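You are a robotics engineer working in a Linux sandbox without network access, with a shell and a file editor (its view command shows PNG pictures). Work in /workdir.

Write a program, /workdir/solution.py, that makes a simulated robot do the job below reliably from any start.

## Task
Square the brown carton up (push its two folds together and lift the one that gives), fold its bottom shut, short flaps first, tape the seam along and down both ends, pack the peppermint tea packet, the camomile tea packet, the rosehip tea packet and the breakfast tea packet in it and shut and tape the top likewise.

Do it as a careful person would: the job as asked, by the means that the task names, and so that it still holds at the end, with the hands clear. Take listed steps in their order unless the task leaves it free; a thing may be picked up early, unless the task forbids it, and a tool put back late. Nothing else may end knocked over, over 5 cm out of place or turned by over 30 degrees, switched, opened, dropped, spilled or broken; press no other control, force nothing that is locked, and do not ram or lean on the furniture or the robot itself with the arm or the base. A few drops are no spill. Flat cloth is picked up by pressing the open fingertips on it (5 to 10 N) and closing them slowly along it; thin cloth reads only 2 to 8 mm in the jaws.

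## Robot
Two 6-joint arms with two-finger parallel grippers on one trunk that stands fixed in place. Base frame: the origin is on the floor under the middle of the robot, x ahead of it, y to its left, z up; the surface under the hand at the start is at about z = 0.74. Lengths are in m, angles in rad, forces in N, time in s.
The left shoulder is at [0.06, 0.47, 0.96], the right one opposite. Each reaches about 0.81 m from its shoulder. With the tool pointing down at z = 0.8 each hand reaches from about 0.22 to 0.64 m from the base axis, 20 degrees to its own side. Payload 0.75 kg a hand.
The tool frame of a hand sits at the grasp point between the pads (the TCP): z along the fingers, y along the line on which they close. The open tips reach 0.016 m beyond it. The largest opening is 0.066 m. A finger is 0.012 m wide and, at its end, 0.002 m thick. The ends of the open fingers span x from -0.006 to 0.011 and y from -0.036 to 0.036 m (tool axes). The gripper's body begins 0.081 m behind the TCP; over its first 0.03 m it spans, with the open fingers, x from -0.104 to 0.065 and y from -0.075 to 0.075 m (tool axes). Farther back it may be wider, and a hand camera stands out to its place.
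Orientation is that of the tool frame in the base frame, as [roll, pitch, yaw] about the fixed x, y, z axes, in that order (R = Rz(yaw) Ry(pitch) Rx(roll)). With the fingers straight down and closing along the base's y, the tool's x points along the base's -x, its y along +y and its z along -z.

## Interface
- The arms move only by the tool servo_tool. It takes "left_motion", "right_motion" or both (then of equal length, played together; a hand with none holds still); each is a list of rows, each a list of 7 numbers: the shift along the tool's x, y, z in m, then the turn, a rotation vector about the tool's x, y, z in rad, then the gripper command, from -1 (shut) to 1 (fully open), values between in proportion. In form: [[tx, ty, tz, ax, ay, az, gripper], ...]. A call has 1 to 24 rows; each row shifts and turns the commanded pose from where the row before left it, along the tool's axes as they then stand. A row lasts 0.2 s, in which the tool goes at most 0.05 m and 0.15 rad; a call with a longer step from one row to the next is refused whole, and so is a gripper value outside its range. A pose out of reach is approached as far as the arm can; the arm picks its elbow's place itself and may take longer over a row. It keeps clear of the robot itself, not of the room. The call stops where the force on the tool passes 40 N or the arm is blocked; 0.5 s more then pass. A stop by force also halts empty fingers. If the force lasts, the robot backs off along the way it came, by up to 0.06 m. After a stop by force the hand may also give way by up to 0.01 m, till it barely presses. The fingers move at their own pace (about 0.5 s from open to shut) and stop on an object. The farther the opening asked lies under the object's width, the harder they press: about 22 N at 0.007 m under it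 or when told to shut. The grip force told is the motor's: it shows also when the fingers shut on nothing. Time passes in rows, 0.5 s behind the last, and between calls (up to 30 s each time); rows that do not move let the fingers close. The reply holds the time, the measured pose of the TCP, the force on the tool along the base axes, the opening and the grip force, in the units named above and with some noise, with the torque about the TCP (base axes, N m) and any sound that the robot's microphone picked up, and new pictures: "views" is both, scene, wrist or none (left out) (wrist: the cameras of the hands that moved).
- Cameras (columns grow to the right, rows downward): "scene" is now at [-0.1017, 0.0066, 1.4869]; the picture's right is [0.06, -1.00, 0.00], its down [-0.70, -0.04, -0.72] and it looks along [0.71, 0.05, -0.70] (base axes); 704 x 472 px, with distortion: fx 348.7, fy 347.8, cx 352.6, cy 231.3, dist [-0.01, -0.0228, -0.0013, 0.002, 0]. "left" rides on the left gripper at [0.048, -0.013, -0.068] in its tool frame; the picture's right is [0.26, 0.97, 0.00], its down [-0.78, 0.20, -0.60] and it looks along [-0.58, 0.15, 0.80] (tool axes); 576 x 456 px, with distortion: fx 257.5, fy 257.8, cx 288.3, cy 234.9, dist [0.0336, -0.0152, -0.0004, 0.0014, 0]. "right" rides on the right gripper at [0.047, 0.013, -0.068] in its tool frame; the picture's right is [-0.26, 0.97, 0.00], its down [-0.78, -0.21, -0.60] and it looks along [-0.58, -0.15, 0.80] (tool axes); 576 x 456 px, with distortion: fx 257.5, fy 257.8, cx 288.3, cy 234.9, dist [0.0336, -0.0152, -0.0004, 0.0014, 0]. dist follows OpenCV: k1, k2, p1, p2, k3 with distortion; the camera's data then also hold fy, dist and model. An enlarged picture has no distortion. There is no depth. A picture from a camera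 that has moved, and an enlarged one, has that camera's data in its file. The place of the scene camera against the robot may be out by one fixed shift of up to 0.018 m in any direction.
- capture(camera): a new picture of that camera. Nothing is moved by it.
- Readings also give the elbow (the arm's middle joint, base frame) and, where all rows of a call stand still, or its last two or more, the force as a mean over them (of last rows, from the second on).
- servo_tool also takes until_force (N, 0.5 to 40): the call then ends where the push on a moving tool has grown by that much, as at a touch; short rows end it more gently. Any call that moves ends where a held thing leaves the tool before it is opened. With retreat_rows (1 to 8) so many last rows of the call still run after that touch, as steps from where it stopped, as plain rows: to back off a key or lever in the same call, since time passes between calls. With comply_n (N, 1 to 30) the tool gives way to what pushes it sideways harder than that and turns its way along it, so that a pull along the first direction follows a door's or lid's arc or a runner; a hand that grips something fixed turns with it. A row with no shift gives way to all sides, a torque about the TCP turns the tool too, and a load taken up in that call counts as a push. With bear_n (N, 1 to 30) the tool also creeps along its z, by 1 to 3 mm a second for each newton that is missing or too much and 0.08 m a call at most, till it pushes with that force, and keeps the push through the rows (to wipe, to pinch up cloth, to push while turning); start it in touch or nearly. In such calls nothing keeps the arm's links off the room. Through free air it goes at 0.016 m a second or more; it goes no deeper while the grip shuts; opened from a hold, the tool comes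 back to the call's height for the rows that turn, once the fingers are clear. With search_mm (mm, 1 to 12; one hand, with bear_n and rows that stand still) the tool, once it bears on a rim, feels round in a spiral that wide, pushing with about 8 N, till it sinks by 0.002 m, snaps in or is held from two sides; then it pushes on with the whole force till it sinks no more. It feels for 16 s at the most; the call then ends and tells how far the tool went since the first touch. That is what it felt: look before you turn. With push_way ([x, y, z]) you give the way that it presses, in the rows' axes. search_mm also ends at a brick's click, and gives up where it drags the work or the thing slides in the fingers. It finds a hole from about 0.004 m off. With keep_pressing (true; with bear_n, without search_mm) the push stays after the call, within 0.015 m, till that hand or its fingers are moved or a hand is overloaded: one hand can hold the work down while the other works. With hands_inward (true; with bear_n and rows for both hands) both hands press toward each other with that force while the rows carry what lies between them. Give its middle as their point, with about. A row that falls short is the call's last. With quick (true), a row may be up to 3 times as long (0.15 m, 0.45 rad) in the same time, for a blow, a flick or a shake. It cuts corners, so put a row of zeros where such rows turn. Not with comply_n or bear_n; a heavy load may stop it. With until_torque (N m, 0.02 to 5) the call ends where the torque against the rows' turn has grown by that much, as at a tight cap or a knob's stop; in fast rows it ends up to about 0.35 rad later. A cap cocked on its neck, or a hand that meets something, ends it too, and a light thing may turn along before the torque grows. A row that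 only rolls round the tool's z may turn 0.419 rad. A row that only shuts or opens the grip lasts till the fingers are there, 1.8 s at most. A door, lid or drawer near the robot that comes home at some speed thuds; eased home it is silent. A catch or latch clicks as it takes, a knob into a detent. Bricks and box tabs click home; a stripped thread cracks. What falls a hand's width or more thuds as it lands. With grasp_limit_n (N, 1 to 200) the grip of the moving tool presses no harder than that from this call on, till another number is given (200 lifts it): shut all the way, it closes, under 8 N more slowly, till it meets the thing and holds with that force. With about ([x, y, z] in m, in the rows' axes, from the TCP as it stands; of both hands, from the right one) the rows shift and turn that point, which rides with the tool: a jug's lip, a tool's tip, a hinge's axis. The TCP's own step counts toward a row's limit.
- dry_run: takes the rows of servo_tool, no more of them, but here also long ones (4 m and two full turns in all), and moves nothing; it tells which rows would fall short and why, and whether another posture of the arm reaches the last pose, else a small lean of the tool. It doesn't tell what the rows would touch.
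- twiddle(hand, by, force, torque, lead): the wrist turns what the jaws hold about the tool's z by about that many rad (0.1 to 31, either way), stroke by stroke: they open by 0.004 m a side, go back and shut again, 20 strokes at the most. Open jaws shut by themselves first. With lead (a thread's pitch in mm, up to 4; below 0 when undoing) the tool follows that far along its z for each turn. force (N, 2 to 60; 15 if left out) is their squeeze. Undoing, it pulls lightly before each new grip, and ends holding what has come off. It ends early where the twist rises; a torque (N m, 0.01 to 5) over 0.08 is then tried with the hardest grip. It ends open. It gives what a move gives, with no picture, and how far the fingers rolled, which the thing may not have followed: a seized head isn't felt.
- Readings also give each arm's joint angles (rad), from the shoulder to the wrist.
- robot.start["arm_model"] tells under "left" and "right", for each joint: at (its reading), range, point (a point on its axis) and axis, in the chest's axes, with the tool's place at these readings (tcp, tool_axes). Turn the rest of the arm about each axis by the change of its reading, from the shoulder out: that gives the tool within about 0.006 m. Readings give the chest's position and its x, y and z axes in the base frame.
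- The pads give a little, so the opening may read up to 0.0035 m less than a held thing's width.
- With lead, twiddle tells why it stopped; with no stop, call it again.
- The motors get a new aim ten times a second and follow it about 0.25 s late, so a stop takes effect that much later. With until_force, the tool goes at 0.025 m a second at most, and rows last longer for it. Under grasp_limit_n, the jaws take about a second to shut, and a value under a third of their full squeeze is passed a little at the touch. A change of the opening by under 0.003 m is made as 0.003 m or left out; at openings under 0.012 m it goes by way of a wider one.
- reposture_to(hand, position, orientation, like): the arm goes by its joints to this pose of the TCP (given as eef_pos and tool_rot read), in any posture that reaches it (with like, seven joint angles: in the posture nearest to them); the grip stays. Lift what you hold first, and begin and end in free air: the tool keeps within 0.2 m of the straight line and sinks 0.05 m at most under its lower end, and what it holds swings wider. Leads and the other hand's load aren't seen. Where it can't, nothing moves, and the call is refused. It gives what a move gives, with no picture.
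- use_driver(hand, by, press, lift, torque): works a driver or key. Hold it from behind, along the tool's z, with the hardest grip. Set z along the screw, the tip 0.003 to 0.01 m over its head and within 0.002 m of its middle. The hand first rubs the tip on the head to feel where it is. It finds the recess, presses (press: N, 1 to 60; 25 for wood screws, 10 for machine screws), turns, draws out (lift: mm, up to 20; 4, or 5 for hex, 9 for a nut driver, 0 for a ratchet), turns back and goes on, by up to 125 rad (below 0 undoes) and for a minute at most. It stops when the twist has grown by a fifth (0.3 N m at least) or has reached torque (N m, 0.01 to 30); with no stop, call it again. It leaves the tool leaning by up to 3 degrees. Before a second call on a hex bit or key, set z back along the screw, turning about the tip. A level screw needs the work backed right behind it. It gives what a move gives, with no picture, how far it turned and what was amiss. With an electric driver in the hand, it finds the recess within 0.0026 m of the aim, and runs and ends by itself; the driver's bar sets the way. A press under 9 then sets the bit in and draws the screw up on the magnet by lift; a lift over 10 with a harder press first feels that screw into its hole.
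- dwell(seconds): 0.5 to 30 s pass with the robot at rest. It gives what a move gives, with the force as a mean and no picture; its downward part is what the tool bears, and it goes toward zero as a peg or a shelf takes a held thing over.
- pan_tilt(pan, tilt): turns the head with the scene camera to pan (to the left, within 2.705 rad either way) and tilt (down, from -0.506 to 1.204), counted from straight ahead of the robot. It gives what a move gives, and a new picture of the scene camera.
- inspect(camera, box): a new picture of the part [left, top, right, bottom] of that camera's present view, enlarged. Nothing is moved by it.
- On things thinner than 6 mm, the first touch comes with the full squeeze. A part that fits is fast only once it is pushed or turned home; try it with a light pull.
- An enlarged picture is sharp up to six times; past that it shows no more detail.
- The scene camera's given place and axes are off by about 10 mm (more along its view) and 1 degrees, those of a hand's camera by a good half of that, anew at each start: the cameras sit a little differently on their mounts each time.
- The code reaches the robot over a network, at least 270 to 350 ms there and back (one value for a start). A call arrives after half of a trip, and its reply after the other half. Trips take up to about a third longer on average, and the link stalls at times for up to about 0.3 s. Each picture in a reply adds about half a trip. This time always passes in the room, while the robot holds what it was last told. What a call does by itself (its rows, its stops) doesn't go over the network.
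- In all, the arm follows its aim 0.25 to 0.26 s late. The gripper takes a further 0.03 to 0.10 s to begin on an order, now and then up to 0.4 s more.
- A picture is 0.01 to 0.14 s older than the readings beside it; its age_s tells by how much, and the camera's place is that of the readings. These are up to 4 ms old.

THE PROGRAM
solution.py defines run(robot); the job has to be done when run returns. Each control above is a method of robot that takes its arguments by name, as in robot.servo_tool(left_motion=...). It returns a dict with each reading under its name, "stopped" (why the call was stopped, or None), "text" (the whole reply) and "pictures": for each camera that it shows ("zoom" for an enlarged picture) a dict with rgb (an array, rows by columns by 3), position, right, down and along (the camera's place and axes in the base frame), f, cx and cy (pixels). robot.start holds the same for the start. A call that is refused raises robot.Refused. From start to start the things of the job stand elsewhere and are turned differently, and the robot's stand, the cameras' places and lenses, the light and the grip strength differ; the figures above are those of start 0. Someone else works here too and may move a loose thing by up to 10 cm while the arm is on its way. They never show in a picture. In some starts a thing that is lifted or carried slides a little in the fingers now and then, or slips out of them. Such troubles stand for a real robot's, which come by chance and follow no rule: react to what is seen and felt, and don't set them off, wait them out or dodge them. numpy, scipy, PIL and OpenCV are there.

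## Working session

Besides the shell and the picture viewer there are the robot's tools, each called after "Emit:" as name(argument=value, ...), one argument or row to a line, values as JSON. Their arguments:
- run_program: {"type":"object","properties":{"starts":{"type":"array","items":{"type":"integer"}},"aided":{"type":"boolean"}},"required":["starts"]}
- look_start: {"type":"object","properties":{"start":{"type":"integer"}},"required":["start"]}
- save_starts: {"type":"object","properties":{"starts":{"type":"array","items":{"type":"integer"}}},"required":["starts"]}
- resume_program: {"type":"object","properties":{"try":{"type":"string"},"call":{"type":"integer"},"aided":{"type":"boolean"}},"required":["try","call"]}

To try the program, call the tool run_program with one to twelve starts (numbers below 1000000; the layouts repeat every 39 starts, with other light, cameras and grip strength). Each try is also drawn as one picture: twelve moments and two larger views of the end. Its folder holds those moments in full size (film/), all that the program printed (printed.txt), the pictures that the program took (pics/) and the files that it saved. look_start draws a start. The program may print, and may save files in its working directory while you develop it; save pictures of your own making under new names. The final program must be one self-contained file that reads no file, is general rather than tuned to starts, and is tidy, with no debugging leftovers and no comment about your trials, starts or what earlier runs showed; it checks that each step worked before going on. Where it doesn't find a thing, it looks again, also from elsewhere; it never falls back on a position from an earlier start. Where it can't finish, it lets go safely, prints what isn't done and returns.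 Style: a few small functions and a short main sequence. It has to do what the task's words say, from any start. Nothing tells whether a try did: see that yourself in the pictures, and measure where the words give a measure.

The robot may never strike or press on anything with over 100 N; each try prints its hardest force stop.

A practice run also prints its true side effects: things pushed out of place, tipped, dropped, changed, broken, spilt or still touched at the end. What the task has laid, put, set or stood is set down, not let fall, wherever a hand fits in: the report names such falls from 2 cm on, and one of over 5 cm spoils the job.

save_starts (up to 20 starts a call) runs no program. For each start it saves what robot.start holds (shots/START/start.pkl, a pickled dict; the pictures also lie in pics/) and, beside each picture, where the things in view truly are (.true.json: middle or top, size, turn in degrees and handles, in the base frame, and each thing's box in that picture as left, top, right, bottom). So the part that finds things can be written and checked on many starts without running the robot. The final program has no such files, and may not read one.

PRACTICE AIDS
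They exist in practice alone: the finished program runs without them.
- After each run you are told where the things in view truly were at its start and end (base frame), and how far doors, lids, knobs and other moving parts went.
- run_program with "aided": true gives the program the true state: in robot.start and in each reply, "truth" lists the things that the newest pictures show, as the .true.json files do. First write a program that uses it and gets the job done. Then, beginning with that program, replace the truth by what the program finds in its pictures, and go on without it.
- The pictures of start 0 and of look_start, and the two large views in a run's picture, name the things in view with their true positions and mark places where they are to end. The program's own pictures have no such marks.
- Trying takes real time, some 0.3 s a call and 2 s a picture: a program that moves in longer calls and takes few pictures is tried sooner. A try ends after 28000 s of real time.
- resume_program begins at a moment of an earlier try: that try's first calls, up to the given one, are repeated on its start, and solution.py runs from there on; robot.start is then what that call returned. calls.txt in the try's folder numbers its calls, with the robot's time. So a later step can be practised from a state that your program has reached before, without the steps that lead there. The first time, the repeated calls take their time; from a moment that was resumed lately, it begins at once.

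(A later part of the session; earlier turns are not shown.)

View /tmp/m.png

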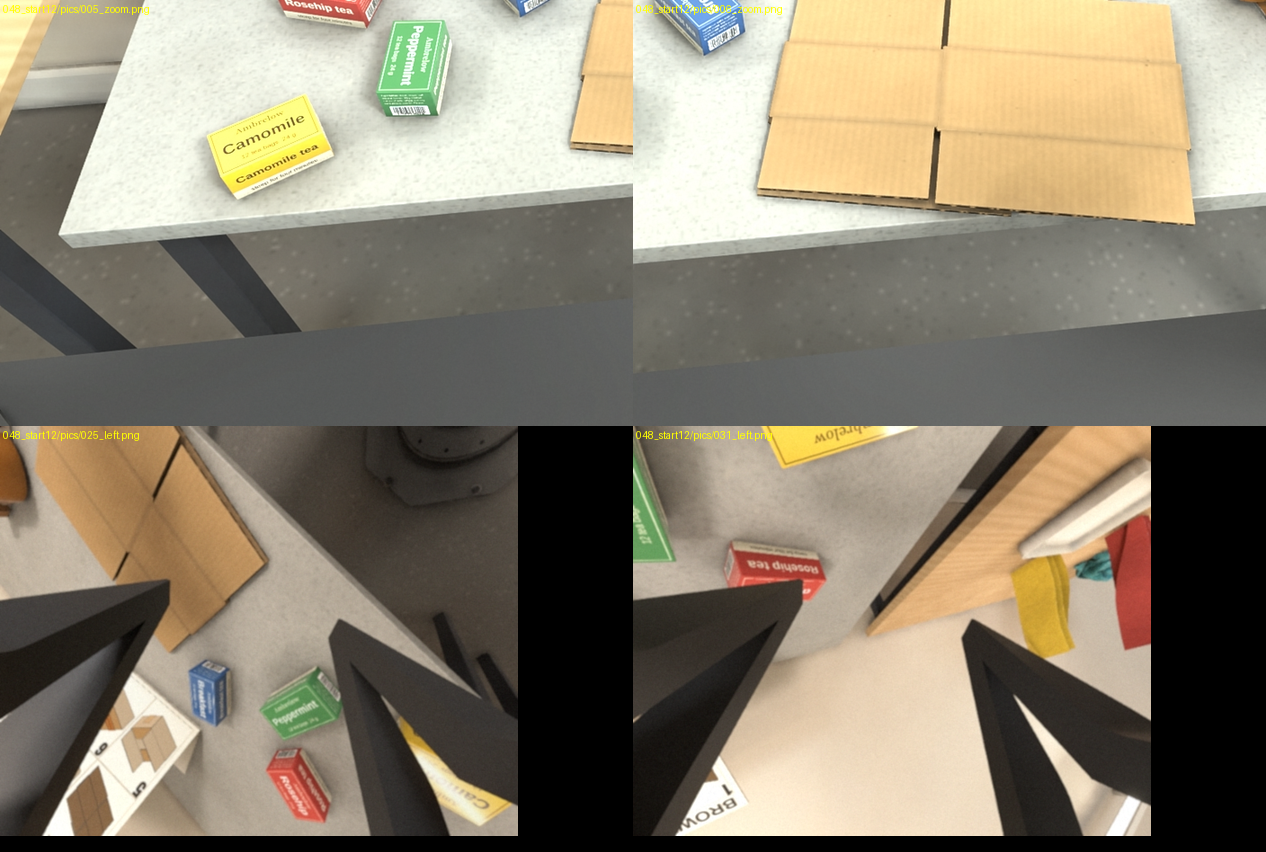

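```bash
cd /workdir && ls src dev tools && cat src/a_base.py
```

```text
dev:
ba.py
ba2.py
ba3.py
cal12.pkl
cal28.pkl
cal_off.py
calib_study.py
chk.py
dbg.py
design.py
e1.py
e2.py
e3.py
e4.py
e5.py
e6.py
e7.py
e8.py
e9.py
f1.py
f2.py
f3.py
f4.py
f5.py
f6.py
f7.py
fr.py
fr2.py
fr3.py
g1.py
g2.py
gshape.py
h1.py
h2.py
h3.py
h4.py
h5.py
h6.py
h7.py
hlib.py
k1.py
kin.py
lib0.py
loc16.pkl
loc28.pkl
loc5.pkl
pack1.py
pack2.py
scan1.py
scan2.py
scan3.py
scan4.py
shapes.py
tape_ok.py

src:
a_base.py
b_rig.py
c_vision.py

tools:
b.sh
cam.py
l.sh
last.sh
mk.sh
mock.py
mont.py
p.sh
q.sh
"""Squares up a flat carton, shuts and tapes its bottom, packs four tea packets, shuts and tapes its top."""
import re
from collections import namedtuple
from itertools import product

import cv2
import numpy as np
from scipy.optimize import least_squares, minimize
from scipy.spatial.transform import Rotation

X, Y, Z = np.eye(3)
TABLE = 0.74


class Trouble(Exception):
    """A step did not work."""


# ---------------------------------------------------------------- poses (4 x 4 matrices)

def unit(v):
    return np.asarray(v, float) / np.linalg.norm(v)


def pose(place=(0, 0, 0), axes=np.eye(3)):
    T = np.eye(4)
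    T[:3, :3], T[:3, 3] = axes, place
    return T


def shift(x=0.0, y=0.0, z=0.0):
    return pose((x, y, z))


def turn(axis, degrees):
    return pose(axes=Rotation.from_rotvec(unit(axis) * np.radians(degrees)).as_matrix())


def from_six(v):
    return pose(v[:3], Rotation.from_rotvec(v[3:6]).as_matrix())


def to_six(T):
    return np.r_[T[:3, 3], Rotation.from_matrix(T[:3, :3]).as_rotvec()]


def inv(T):
    return pose(-T[:3, :3].T @ T[:3, 3], T[:3, :3].T)


def apply(T, points):
    return np.asarray(points) @ T[:3, :3].T + T[:3, 3]


def between(A, B, part):
    return A @ from_six(to_six(inv(A) @ B) * part)


def pointing(place, along, closing):
    """Hand pose with the fingers along one direction, closing as nearly as they can along another."""
    z = unit(along)
    y = unit(closing - z * (z @ closing))
    return pose(place, np.c_[np.cross(y, z), y, z])


def lean(toward, degrees):
    """The downward direction, tilted toward a level one."""
    return unit(toward) * np.sin(np.radians(degrees)) - Z * np.cos(np.radians(degrees))


def heading(degrees):
    return turn(Z, degrees)[:3, 0]


def yaw_of(T):
    return np.degrees(np.arctan2(T[1, 0], T[0, 0]))


# ---------------------------------------------------------------- arms

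LINKS = np.array([[0, 0, 0], [0.0596, 0, 0.3], [0, 0, 0.2], [0, 0, 0.1], [0, 0, 0.1048], [0, 0, 0.095]])
MASSES = np.array([0, 0.8, 0.5, 0.4, 0.55, 0.2])
LOWEST = np.array([-3.054, -1.815, 0.035, -3.054, -1.833, -3.054])
HIGHEST = np.array([3.054, 1.222, 3.107, 3.054, 2.199, 3.054])
STIFFNESS = np.array([85, 280, 250, 48, 72, 10.0])        # N m per rad
SAG = np.radians([0, 0.148, 0.15, 1.2, 0.45, 0])          # rad per N m of the arm's own weight
FRICTION = np.radians([0.25, 0.5, 0.43, 0.15, 0.1, 0.38])  # rad by which a joint trails its command
TIPS = shift(z=0.016)
SHUT, OPEN = -1.0, 1.0

# A goal of the arm's working frame, with the gripper command and the force to be put on the world there.
Goal = namedtuple("Goal", "pose grip push", defaults=(None, (0, 0, 0)))


def spin(axis, angle):
    c, s = np.cos(angle), np.sin(angle)
    return np.array([[c, 0, s], [0, 1, 0], [-s, 0, c]] if axis == 1 else [[c, -s, 0], [s, c, 0], [0, 0, 1]])


class Arm:
    """Kinematics of one arm, the errors of its joint readings, and what it was last told."""

    def __init__(self, name, side):
        self.name, self.side = name, side
        self.shoulder = shift(0.06, 0.47 * side, 0.96)
        self.base = self.shoulder       # where the shoulder truly is
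        self.offsets = np.zeros(6)      # true joint angles less the readings
        self.mount = None               # the camera in the tool frame
        self.frame = TIPS               # the working frame in the tool frame
        self.load = (0.0, np.zeros(3))  # weight held, and its middle in the working frame
        self.joints = self.aim = None
        self.grip, self.push, self.drift, self.trim = OPEN, np.zeros(3), np.zeros(6), np.zeros(6)

    def chain(self, q):
        place, axes, points, hinges = self.base[:3, 3], self.base[:3, :3], [], []
        for axis, angle, link in zip((2, 1, 1, 2, 1, 2), q, LINKS):
            sign = 1 if axis == 1 else -self.side
            points.append(place)
            hinges.append(sign * axes[:, axis])
            axes = axes @ spin(axis, sign * angle)
            place = place + axes @ link
        return pose(place, axes), np.array(points), np.array(hinges)

    def tool(self, q):
        return self.chain(q)[0]

    def nominal(self, q):
        """The tool's pose as the robot reckons it."""
        return self.shoulder @ inv(self.base) @ self.tool(q)

    def postures(self, T):
        """The joint angles, within their limits, that put the working frame at T."""
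        T = inv(self.base) @ T @ inv(self.frame)
        wrist = T[:3, 3] - T[:3, 2] * LINKS[4:, 2].sum()
        upper, crank, fore = np.linalg.norm(LINKS[1]), np.arctan2(*LINKS[1, ::2]), LINKS[2:4, 2].sum()
        cosine = (wrist @ wrist - upper ** 2 - fore ** 2) / (2 * upper * fore)
        if abs(cosine) > 0.985:
            return []
        bend, swing = np.arccos(cosine), np.arctan2(wrist[1], wrist[0])
        lift = np.arctan2(np.hypot(*wrist[:2]), wrist[2]) - np.arctan2(fore * np.sin(bend), upper + fore * cosine)
        M = (spin(2, swing) @ spin(1, lift + bend)).T @ T[:3, :3]
        found = [np.array([-self.side * swing, lift - crank, bend + crank,
                           -self.side * np.arctan2(f * M[1, 2], f * M[0, 2]), f * np.arccos(np.clip(M[2, 2], -1, 1)),
                           -self.side * np.arctan2(f * M[2, 1], -f * M[2, 0])]) for f in (1, -1)]
        return [q for q in found if np.all(q - self.offsets > LOWEST + 0.04) and np.all(q - self.offsets < HIGHEST - 0.04)]

    def nearest(self, T, q):
        found = self.postures(T)
        if not found:
            raise Trouble(f"the {self.name} arm does not reach {T[:3, 3].round(3)}")
        return min(found, key=lambda other: np.abs(other - q).max())

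    def command(self, q, push, drift):
        """The joint command under which the soft arm rests at q."""
        T, points, hinges = self.chain(q)
        work = T @ self.frame
        middles = (points + np.r_[points[1:], [T[:3, 3]]]) / 2
        own = [hinges[j] @ np.cross(MASSES[j:] @ (middles[j:] - points[j]), -9.81 * Z) for j in range(6)]
        moments = np.cross(work[:3, 3] - points, push) + np.cross(apply(work, self.load[1]) - points, self.load[0] * Z)
        return q - self.offsets + (moments * hinges).sum(1) / STIFFNESS - SAG * own + FRICTION * drift + self.trim

    @property
    def goal(self):
        return self.tool(self.joints) @ self.frame
```

```bash
cd /workdir && cat src/b_rig.py src/c_vision.py
```

```text
class Rig:
    """The robot, moved in true coordinates."""

    def __init__(self, robot):
        self.robot, self.reply, self.rips = robot, robot.start, 0
        self.left, self.right = self.arms = Arm("left", 1), Arm("right", -1)
        for arm in self.arms:
            self.adopt(arm)

    def call(self, control, **arguments):
        try:
            reply = getattr(self.robot, control)(**arguments)
        except self.robot.Refused as refusal:
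            raise Trouble(f"{control} was refused: {refusal}")
        if "left_eef_pos" in reply:
            self.reply = reply
        self.rips += len(re.findall(r"\brip\b", reply["text"]))
        return reply

    def readings(self, arm):
        return np.delete(self.reply[arm.name + "_joint angles"], 2)

    def where(self, arm):
        return arm.tool(self.readings(arm) + arm.offsets) @ arm.frame

    def width(self, arm):
        return self.reply[arm.name + "_width"]

    def adopt(self, arm):
        """Go on from where the arm stands."""
        arm.joints, arm.aim = self.readings(arm) + arm.offsets, arm.nominal(self.readings(arm))
        arm.push, arm.trim = np.zeros(3), np.zeros(6)

    def sweep(self, postures, speed=0.24, **options):
        """Turn all joints evenly to new angles."""
        count = 2 + int(max(np.abs(q - arm.joints).max() for arm, q in postures.items()) / 0.1)
        return self.move({arm: [arm.tool(q) @ arm.frame for q in np.linspace(arm.joints, end, count)[1:]]
                          for arm, end in postures.items()}, speed=speed, rate=0.72, **options)

    def swing(self, arm, q):
        """Let the robot take an arm through free air to a posture, flipping the wrist over if need be."""
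        arm.drift, arm.push, arm.trim = np.sign(q - arm.joints), np.zeros(3), np.zeros(6)
        command = arm.command(q, arm.push, arm.drift)
        aim = arm.nominal(command)
        reply = self.call("reposture_to", hand=arm.name, position=aim[:3, 3].tolist(), like=np.insert(command, 2, 0).tolist(),
                          orientation=Rotation.from_matrix(aim[:3, :3]).as_euler("xyz").tolist())
        arm.joints, arm.aim = q, aim
        self.check(reply)

    def check(self, reply):
        if reply["stopped"] or "out of reach" in reply["text"]:
            for arm in self.arms:
                self.adopt(arm)
            raise Trouble(f"a move was stopped: {reply['stopped'] or 'out of reach'}")

    def go(self, arm, *goals, **options):
        return self.move({arm: goals}, **options)

    def move(self, paths, speed=0.2, rate=0.65, rest=0, views="none"):
        """Lead the working frames in straight lines through their goals, the arms keeping step."""
        samples = sample_paths(paths, speed * 0.2, rate * 0.2)
        states = {arm: joint_path(arm, goals) for arm, goals in samples.items()}
        rows = {arm: [] for arm in paths}
        for k in range(len(next(iter(samples.values())))):
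            aims = {}
            for arm in paths:
                _, arm.grip, arm.push = samples[arm][k]
                arm.joints, arm.drift = states[arm][k]
                aims[arm] = arm.nominal(arm.command(arm.joints, arm.push, arm.drift))
            count = max(steps_needed(arm.aim, aims[arm], 0.049, 0.147) for arm in paths)
            for arm in paths:
                stops = [between(arm.aim, aims[arm], i / count) for i in range(count + 1)]
                rows[arm] += [[*to_six(inv(A) @ B).tolist(), float(arm.grip)] for A, B in zip(stops, stops[1:])]
                arm.aim = aims[arm]
        for arm in paths:
            rows[arm] += [[0, 0, 0, 0, 0, 0, float(arm.grip)]] * rest
        total = len(rows[arm])
        for k in range(0, total, 24):
            reply = self.call("servo_tool", views=views if k + 24 >= total else "none",
                              **{arm.name + "_motion": rows[arm][k:k + 24] for arm in paths})
            self.check(reply)
        return reply

    def settle(self, *arms):
        """Take out what the arms, in free air, still miss of their goals."""
        for arm in arms:
            miss = arm.joints - self.readings(arm) - arm.offsets
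            back = (miss * arm.drift < 0) & (np.abs(miss) > 0.002)
            arm.trim, arm.drift = arm.trim + miss, np.where(back, -arm.drift, arm.drift)
        self.move({arm: [Goal(arm.goal, push=arm.push)] for arm in arms})


def steps_needed(A, B, step, angle):
    change = to_six(inv(A) @ B)
    return max(1, int(np.ceil(max(np.linalg.norm(change[:3]) / step, np.linalg.norm(change[3:]) / angle))))


def sample_paths(paths, step, angle):
    """Cut each arm's list of goals into equally many short steps."""
    last = {arm: Goal(arm.goal, arm.grip, arm.push) for arm in paths}
    samples = {arm: [] for arm in paths}
    for goals in zip(*paths.values()):
        goals = {arm: goal if isinstance(goal, Goal) else Goal(goal) for arm, goal in zip(paths, goals)}
        count = max(max(steps_needed(last[arm].pose @ inv(arm.frame), goal.pose @ inv(arm.frame), step, angle),
                        int(np.linalg.norm(np.subtract(goal.push, last[arm].push)) / 3)) for arm, goal in goals.items())
        for arm, goal in goals.items():
            A, grip, push = last[arm]
            samples[arm] += [Goal(between(A, goal.pose, part), grip if goal.grip is None else goal.grip,
                                  push + np.subtract(goal.push, push) * part) for part in np.arange(1, count + 1) / count]
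            last[arm] = samples[arm][-1]
    return samples


def joint_path(arm, goals):
    """Joint angles along the goals, each with the way that the joints last moved."""
    q, drift, states = arm.joints, arm.drift, []
    for goal in goals:
        new = arm.nearest(goal.pose, q)
        if np.abs(new - q).max() > 0.7:
            raise Trouble(f"the {arm.name} wrist would have to flip over at {goal.pose[:3, 3].round(3)}")
        q, drift = new, np.clip(drift + (new - q) / 0.001, -1, 1)
        states.append((q, drift))
    return states


def best_path(arm, choices):
    """Of several lists of poses, the one that the arm follows most easily, and the posture to begin it in."""
    rated = []
    for poses in choices:
        dense = [between(A, B, part) for A, B in zip(poses, poses[1:] + poses[-1:])
                 for part in np.linspace(0, 1, steps_needed(A, B, 0.04, 0.13), endpoint=False)]
        for first in arm.postures(poses[0]):
            path = [first]
            try:
                for T in dense:
                    path.append(arm.nearest(T, path[-1]))
            except Trouble:
                continue
            jump, path = np.abs(np.diff(path, axis=0)).max(), np.array(path)
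            room = min((path - LOWEST).min(), (HIGHEST - path).min(), 0.3)
            if jump < 0.6:
                rated.append((room - jump - 0.1 * np.abs(path[:, 3]).max(), poses, first))
    if not rated:
        raise Trouble(f"the {arm.name} arm finds no way to {choices[0][-1][:3, 3].round(3)}")
    return max(rated, key=lambda entry: entry[0])[1:]


# ---------------------------------------------------------------- cameras

HEAD = dict(pan=-0.12, tilt=0.85)
CELL = 0.00125
GRID = np.stack(np.broadcast_arrays(np.arange(0.15, 0.9, CELL), np.arange(-0.9, 0.6, CELL)[:, None], TABLE), -1)
COLOURS = {  # hue, its tolerance, least and greatest saturation
    "card": (31, 8, 0.22, 0.6), "tape": (29, 9, 0.58, 1), "red": (3, 11, 0.25, 1),
    "yellow": (47, 7, 0.3, 1), "green": (130, 30, 0.16, 1), "blue": (217, 14, 0.25, 1)}


def given_place(picture):
    return pose(picture["position"], Rotation.from_matrix(np.c_[picture["right"], picture["down"], picture["along"]]).as_matrix())


def hits(camera, rays, height=TABLE):
    """Where rays, given in a camera's axes, meet a level plane."""
    rays = rays @ camera[:3, :3].T
    return camera[:3, 3] + rays * (height - camera[2, 3]) / rays[..., 2:]


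class View:
    """A picture with its camera's true place, its colours balanced on the table's grey."""

    def __init__(self, picture, place, grey):
        self.place, self.rgb = place, (picture["rgb"] / grey).astype(np.float32)
        self.lens = np.array([[picture["f"], 0, picture["cx"]], [0, picture.get("fy", picture["f"]), picture["cy"]], [0, 0, 1]])
        self.distortion = np.array(picture.get("dist", np.zeros(5)), float)
        self.hue, self.saturation, self.value = cv2.split(cv2.cvtColor(cv2.GaussianBlur(self.rgb, (0, 0), 0.7), cv2.COLOR_RGB2HSV))
        self.plain = (self.saturation < 0.2) & (self.value > 0.55)

    def pixels(self, points):
        x, y, z = np.moveaxis(apply(inv(self.place), points), -1, 0)
        x, y = x / np.maximum(z, 0.004), y / np.maximum(z, 0.004)
        (k1, k2, p1, p2, _), r2 = self.distortion, np.minimum(x * x + y * y, 2.5)
        swell = 1 + k1 * r2 + k2 * r2 * r2 + 2 * (p1 * y + p2 * x)
        return np.stack([x * swell + p2 * r2, y * swell + p1 * r2], -1) * self.lens.diagonal()[:2] + self.lens[:2, 2]

    def from_above(self, image):
        return cv2.remap(image.astype(np.float32), self.pixels(GRID).astype(np.float32), None, cv2.INTER_LINEAR)

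    def coloured(self, colour):
        hue, tolerance, least, most = COLOURS[colour]
        return ((np.abs((self.hue - hue + 180) % 360 - 180) < tolerance) & (self.value > 0.2)
                & (self.saturation > least) & (self.saturation <= most))

    def patch(self, colour, height, allowed, least):
        """The place and filled outline of the largest patch of a colour, of at least that area, at an allowed place."""
        mask = cv2.morphologyEx(self.coloured(colour).astype(np.uint8), cv2.MORPH_CLOSE, np.ones((3, 3)))
        outlines, _ = cv2.findContours(cv2.medianBlur(mask, 3), cv2.RETR_EXTERNAL, cv2.CHAIN_APPROX_NONE)
        for outline in sorted(outlines, key=cv2.contourArea, reverse=True)[:20]:
            ray = cv2.undistortPoints(outline.mean(0, keepdims=True), self.lens, self.distortion)
            place, hull = hits(self.place, np.append(ray, 1), height), cv2.convexHull(outline)
            depth = apply(inv(self.place), place)[2]
            if depth > 0 and allowed(place) and cv2.contourArea(hull) * (depth / self.lens[0, 0]) ** 2 > least:
                return place, cv2.fillConvexPoly(0 * mask, hull, 1) > 0
        raise Trouble(f"nothing {colour} is in sight")

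    def votes(self, mask):
        """1 where a thing shows, -1 where the background does, and 0 where it may be hidden."""
        return cv2.GaussianBlur(np.where(mask, 1, -1 * self.plain).astype(np.float32), (0, 0), 1.5)

    def outline(self, solids):
        mask = np.zeros(self.plain.shape, np.uint8)
        for points in (self.pixels(np.array(solids)) * 16).astype(np.int32):
            cv2.fillConvexPoly(mask, cv2.convexHull(points), 1, shift=4)
        return mask

    def cover(self, votes, solids):
        mask = self.outline(solids)
        return cv2.mean(votes, mask)[0] * cv2.countNonZero(mask)


def climb(score, guesses, steps):
    """The parameters with the best score, sought from the best guess."""
    best = np.array(max(guesses, key=score), float)
    for size in (1, -0.4, 0.15):
        simplex = best + size * np.vstack([np.zeros(len(steps)), np.diag(steps)])
        best = minimize(lambda p: -score(p), best, method="Nelder-Mead", options=dict(initial_simplex=simplex, maxfev=25 * len(steps))).x
    return best


class Eyes:
    """The three cameras."""

    def __init__(self, rig):
        self.rig, self.scene = rig, rig.reply["pictures"]["scene"]
        self.greys = {name: np.full(3, 128.0) for name in ("scene", "left", "right")}
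        self.mounts = [inv(arm.nominal(rig.readings(arm))) @ given_place(rig.reply["pictures"][arm.name]) for arm in rig.arms]
        self.assume(np.zeros(42))

    def assume(self, errors):
        """Take on errors: of the scene camera's place and, for each arm, of its joints, camera and shoulder."""
        self.correction = from_six(errors[:6])
        for arm, mount, (offsets, camera, shoulder) in zip(self.rig.arms, self.mounts, errors[6:].reshape(2, 3, 6)):
            arm.joints, arm.offsets = arm.joints - arm.offsets + offsets, offsets.copy()
            arm.mount, arm.base = mount @ from_six(camera), arm.shoulder @ from_six(shoulder)

    def of_scene(self, picture):
        return View(picture, given_place(picture) @ self.correction, self.greys["scene"])

    def of_hand(self, arm, picture, readings):
        return View(picture, arm.tool(readings + arm.offsets) @ arm.mount, self.greys[arm.name])

    def turn_head(self, pan=0.0):
        self.scene = self.rig.call("pan_tilt", pan=HEAD["pan"] + pan, tilt=HEAD["tilt"])["pictures"]["scene"]
        return self.of_scene(self.scene)

    def zoom(self, place, half):
        """An enlarged picture of the scene, reaching that far to either side of a place."""
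        whole, size = self.of_scene(self.scene), np.array(self.scene["rgb"].shape[1::-1])
        reach = size * min(0.5, half * self.scene["f"] / apply(inv(whole.place), place)[2] / size[0])
        middle = np.clip(whole.pixels(place), reach, size - reach)
        box = [int(edge) for edge in (*(middle - reach), *(middle + reach))]
        return self.of_scene(self.rig.call("inspect", camera="scene", box=box)["pictures"]["zoom"])

    def hand(self, arm):
        picture = self.rig.call("capture", camera=arm.name)["pictures"][arm.name]
        return self.of_hand(arm, picture, self.rig.readings(arm))


# ---------------------------------------------------------------- calibration on the table's speckles

ASIDE = np.array([-1.1, -0.4, 1.9, 0.0, 1.6, 0.0])
LOOKOUTS = np.array([[-0.1, 0.4, 2.3, 1.6, 1.6, -1.7], [0.8, 0.5, 1.0, -0.4, 1.6, -2.2], [-0.1, -0.1, 2.3, 0.2, 0.6, -1.0],
                     [1.1, -0.1, 2.4, -0.8, 0.6, -0.9], [0.8, 0.1, 2.1, 0.6, 0.5, 0.8], [0.1, 0.7, 1.4, 1.3, 1.7, 1.9],
                     [0.1, -0.5, 2.1, 0.4, 1.1, 2.3], [0.9, 0.3, 2.0, -0.8, 1.2, 1.5]])


def speckles(view):
    """The table's fine pattern as seen from above, and where it shows."""
    rays, rgb = apply(inv(view.place), GRID), view.from_above(view.rgb)
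    light, smooth = np.log(rgb.mean(2) + 0.04), cv2.blur(rgb, (5, 5))
    pattern = cv2.GaussianBlur(light, (0, 0), 1) - cv2.GaussianBlur(light, (0, 0), 4)
    unfit = ((np.abs(pattern) > 0.09) | (light < -0.85) | (smooth.min(2) < 0.7 * smooth.max(2))
             | (rays[..., 2] < 0.55 * np.linalg.norm(rays, axis=2)) | (rays[..., 2] > 0.002 * view.lens[0, 0]))
    shown = 1 - cv2.dilate(unfit.astype(np.float32), np.ones((11, 11)))
    pattern *= shown
    return pattern / np.sqrt(np.abs(cv2.blur(pattern ** 2, (41, 41))) / (cv2.blur(shown, (41, 41)) + 1e-3) + 1e-7), shown


def table_grey(views):
    patches = [view.from_above(view.rgb)[speckles(view)[1] > 0] for view in views]
    return np.median(np.vstack(patches), axis=0)


def match_speckles(view, chart, reach, size=28):
    """Pairs of table places: where this view shows a patch of speckles, and where the chart does."""
    (pattern, shown), pairs = speckles(view), []
    for i, j in product(range(reach, len(chart) - size - reach, 18), range(reach, len(chart.T) - size - reach, 18)):
        if shown[i:i + size, j:j + size].mean() < 0.8:
            continue
        likeness = cv2.matchTemplate(chart[i - reach:i + size + reach, j - reach:j + size + reach], pattern[i:i + size, j:j + size], cv2.TM_CCORR)
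        _, peak, _, (x, y) = cv2.minMaxLoc(likeness)
        if peak > 0.3 * size ** 2 and 0 < min(x, y) and max(x, y) < 2 * reach:
            fine = [(a - c) / (2 * (a + c - 2 * b)) for a, b, c in (likeness[y, x - 1:x + 2], likeness[y - 1:y + 2, x])]
            here = GRID[i:i + size, j:j + size].mean((0, 1))
            pairs.append([here, here + CELL * np.array([x + fine[0] - reach, y + fine[1] - reach, 0])])
    if len(pairs) < 8:
        return []
    _, agree = cv2.estimateAffinePartial2D(*(np.array(pairs)[:, k, :2] * 1000 for k in (0, 1)), ransacReprojThreshold=5)
    return np.array(pairs)[agree.ravel() > 0]


def adjust(eyes, sightings, errors):
    """Find the errors of the cameras' and shoulders' places and of the joint readings under which all pictures agree."""
    spread = np.r_[np.repeat([0.012, 0.02], 3), np.tile(np.r_[0.03, 0.01, 0.01, np.repeat([0.06, 0.005, 0.01, 0.005, 0.008], 3)], 2)]

    def misses(errors):
        eyes.assume(errors)
        scene = given_place(eyes.scene) @ eyes.correction
        return [(hits(arm.tool(readings + arm.offsets) @ arm.mount, hand_rays) - hits(scene, scene_rays))[:, :2]
                for arm, readings, hand_rays, scene_rays in sightings]

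    def residuals(errors):
        return np.r_[np.arcsinh(np.concatenate(misses(errors)).ravel() / 0.002) * 0.6, errors / spread]

    errors = least_squares(residuals, errors, x_scale=spread, max_nfev=25).x
    return errors, [np.median(np.linalg.norm(miss, axis=1)) for miss in misses(errors)]


def calibrate(rig, eyes):
    """Let the hands' cameras find, from many postures, the speckles that the scene camera sees."""
    eyes.turn_head()
    zooms = [eyes.zoom(np.array([x, y, TABLE]), 0.27) for x in (0.35, 0.62) for y in (0.28, -0.1, -0.5)]
    shots, errors = [], np.zeros(42)
    for joints in LOOKOUTS:
        pictures = rig.sweep({arm: joints for arm in rig.arms}, rest=1, views="wrist")["pictures"]
        shots += [(arm, pictures[arm.name], rig.readings(arm)) for arm in rig.arms]
    rig.sweep({arm: ASIDE for arm in rig.arms})
    for reach in (72, 16, 5):
        patterns, shown = zip(*map(speckles, zooms))
        chart, sightings = sum(patterns) / np.maximum(sum(shown), 1), []
        for arm, picture, readings in shots:
            view = eyes.of_hand(arm, picture, readings)
            pairs = match_speckles(view, chart, reach)
            if len(pairs) >= 8:
                pairs = pairs[::1 + len(pairs) // 60]
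                sightings.append((arm, readings, apply(inv(view.place), pairs[:, 0]), apply(inv(zooms[0].place), pairs[:, 1])))
        if len(sightings) < 4:
            raise Trouble("the cameras do not make out the table")
        errors, misses = adjust(eyes, sightings, errors)
        for view in zooms:
            view.place = given_place(eyes.scene) @ eyes.correction
    if np.sum(np.less(misses, 0.002)) < 10:
        raise Trouble("the cameras and the arms do not agree")
    eyes.greys["scene"] *= table_grey(zooms)
    for arm in rig.arms:
        eyes.greys[arm.name] *= table_grey([eyes.of_hand(*shot) for shot in shots if shot[0] is arm])
```

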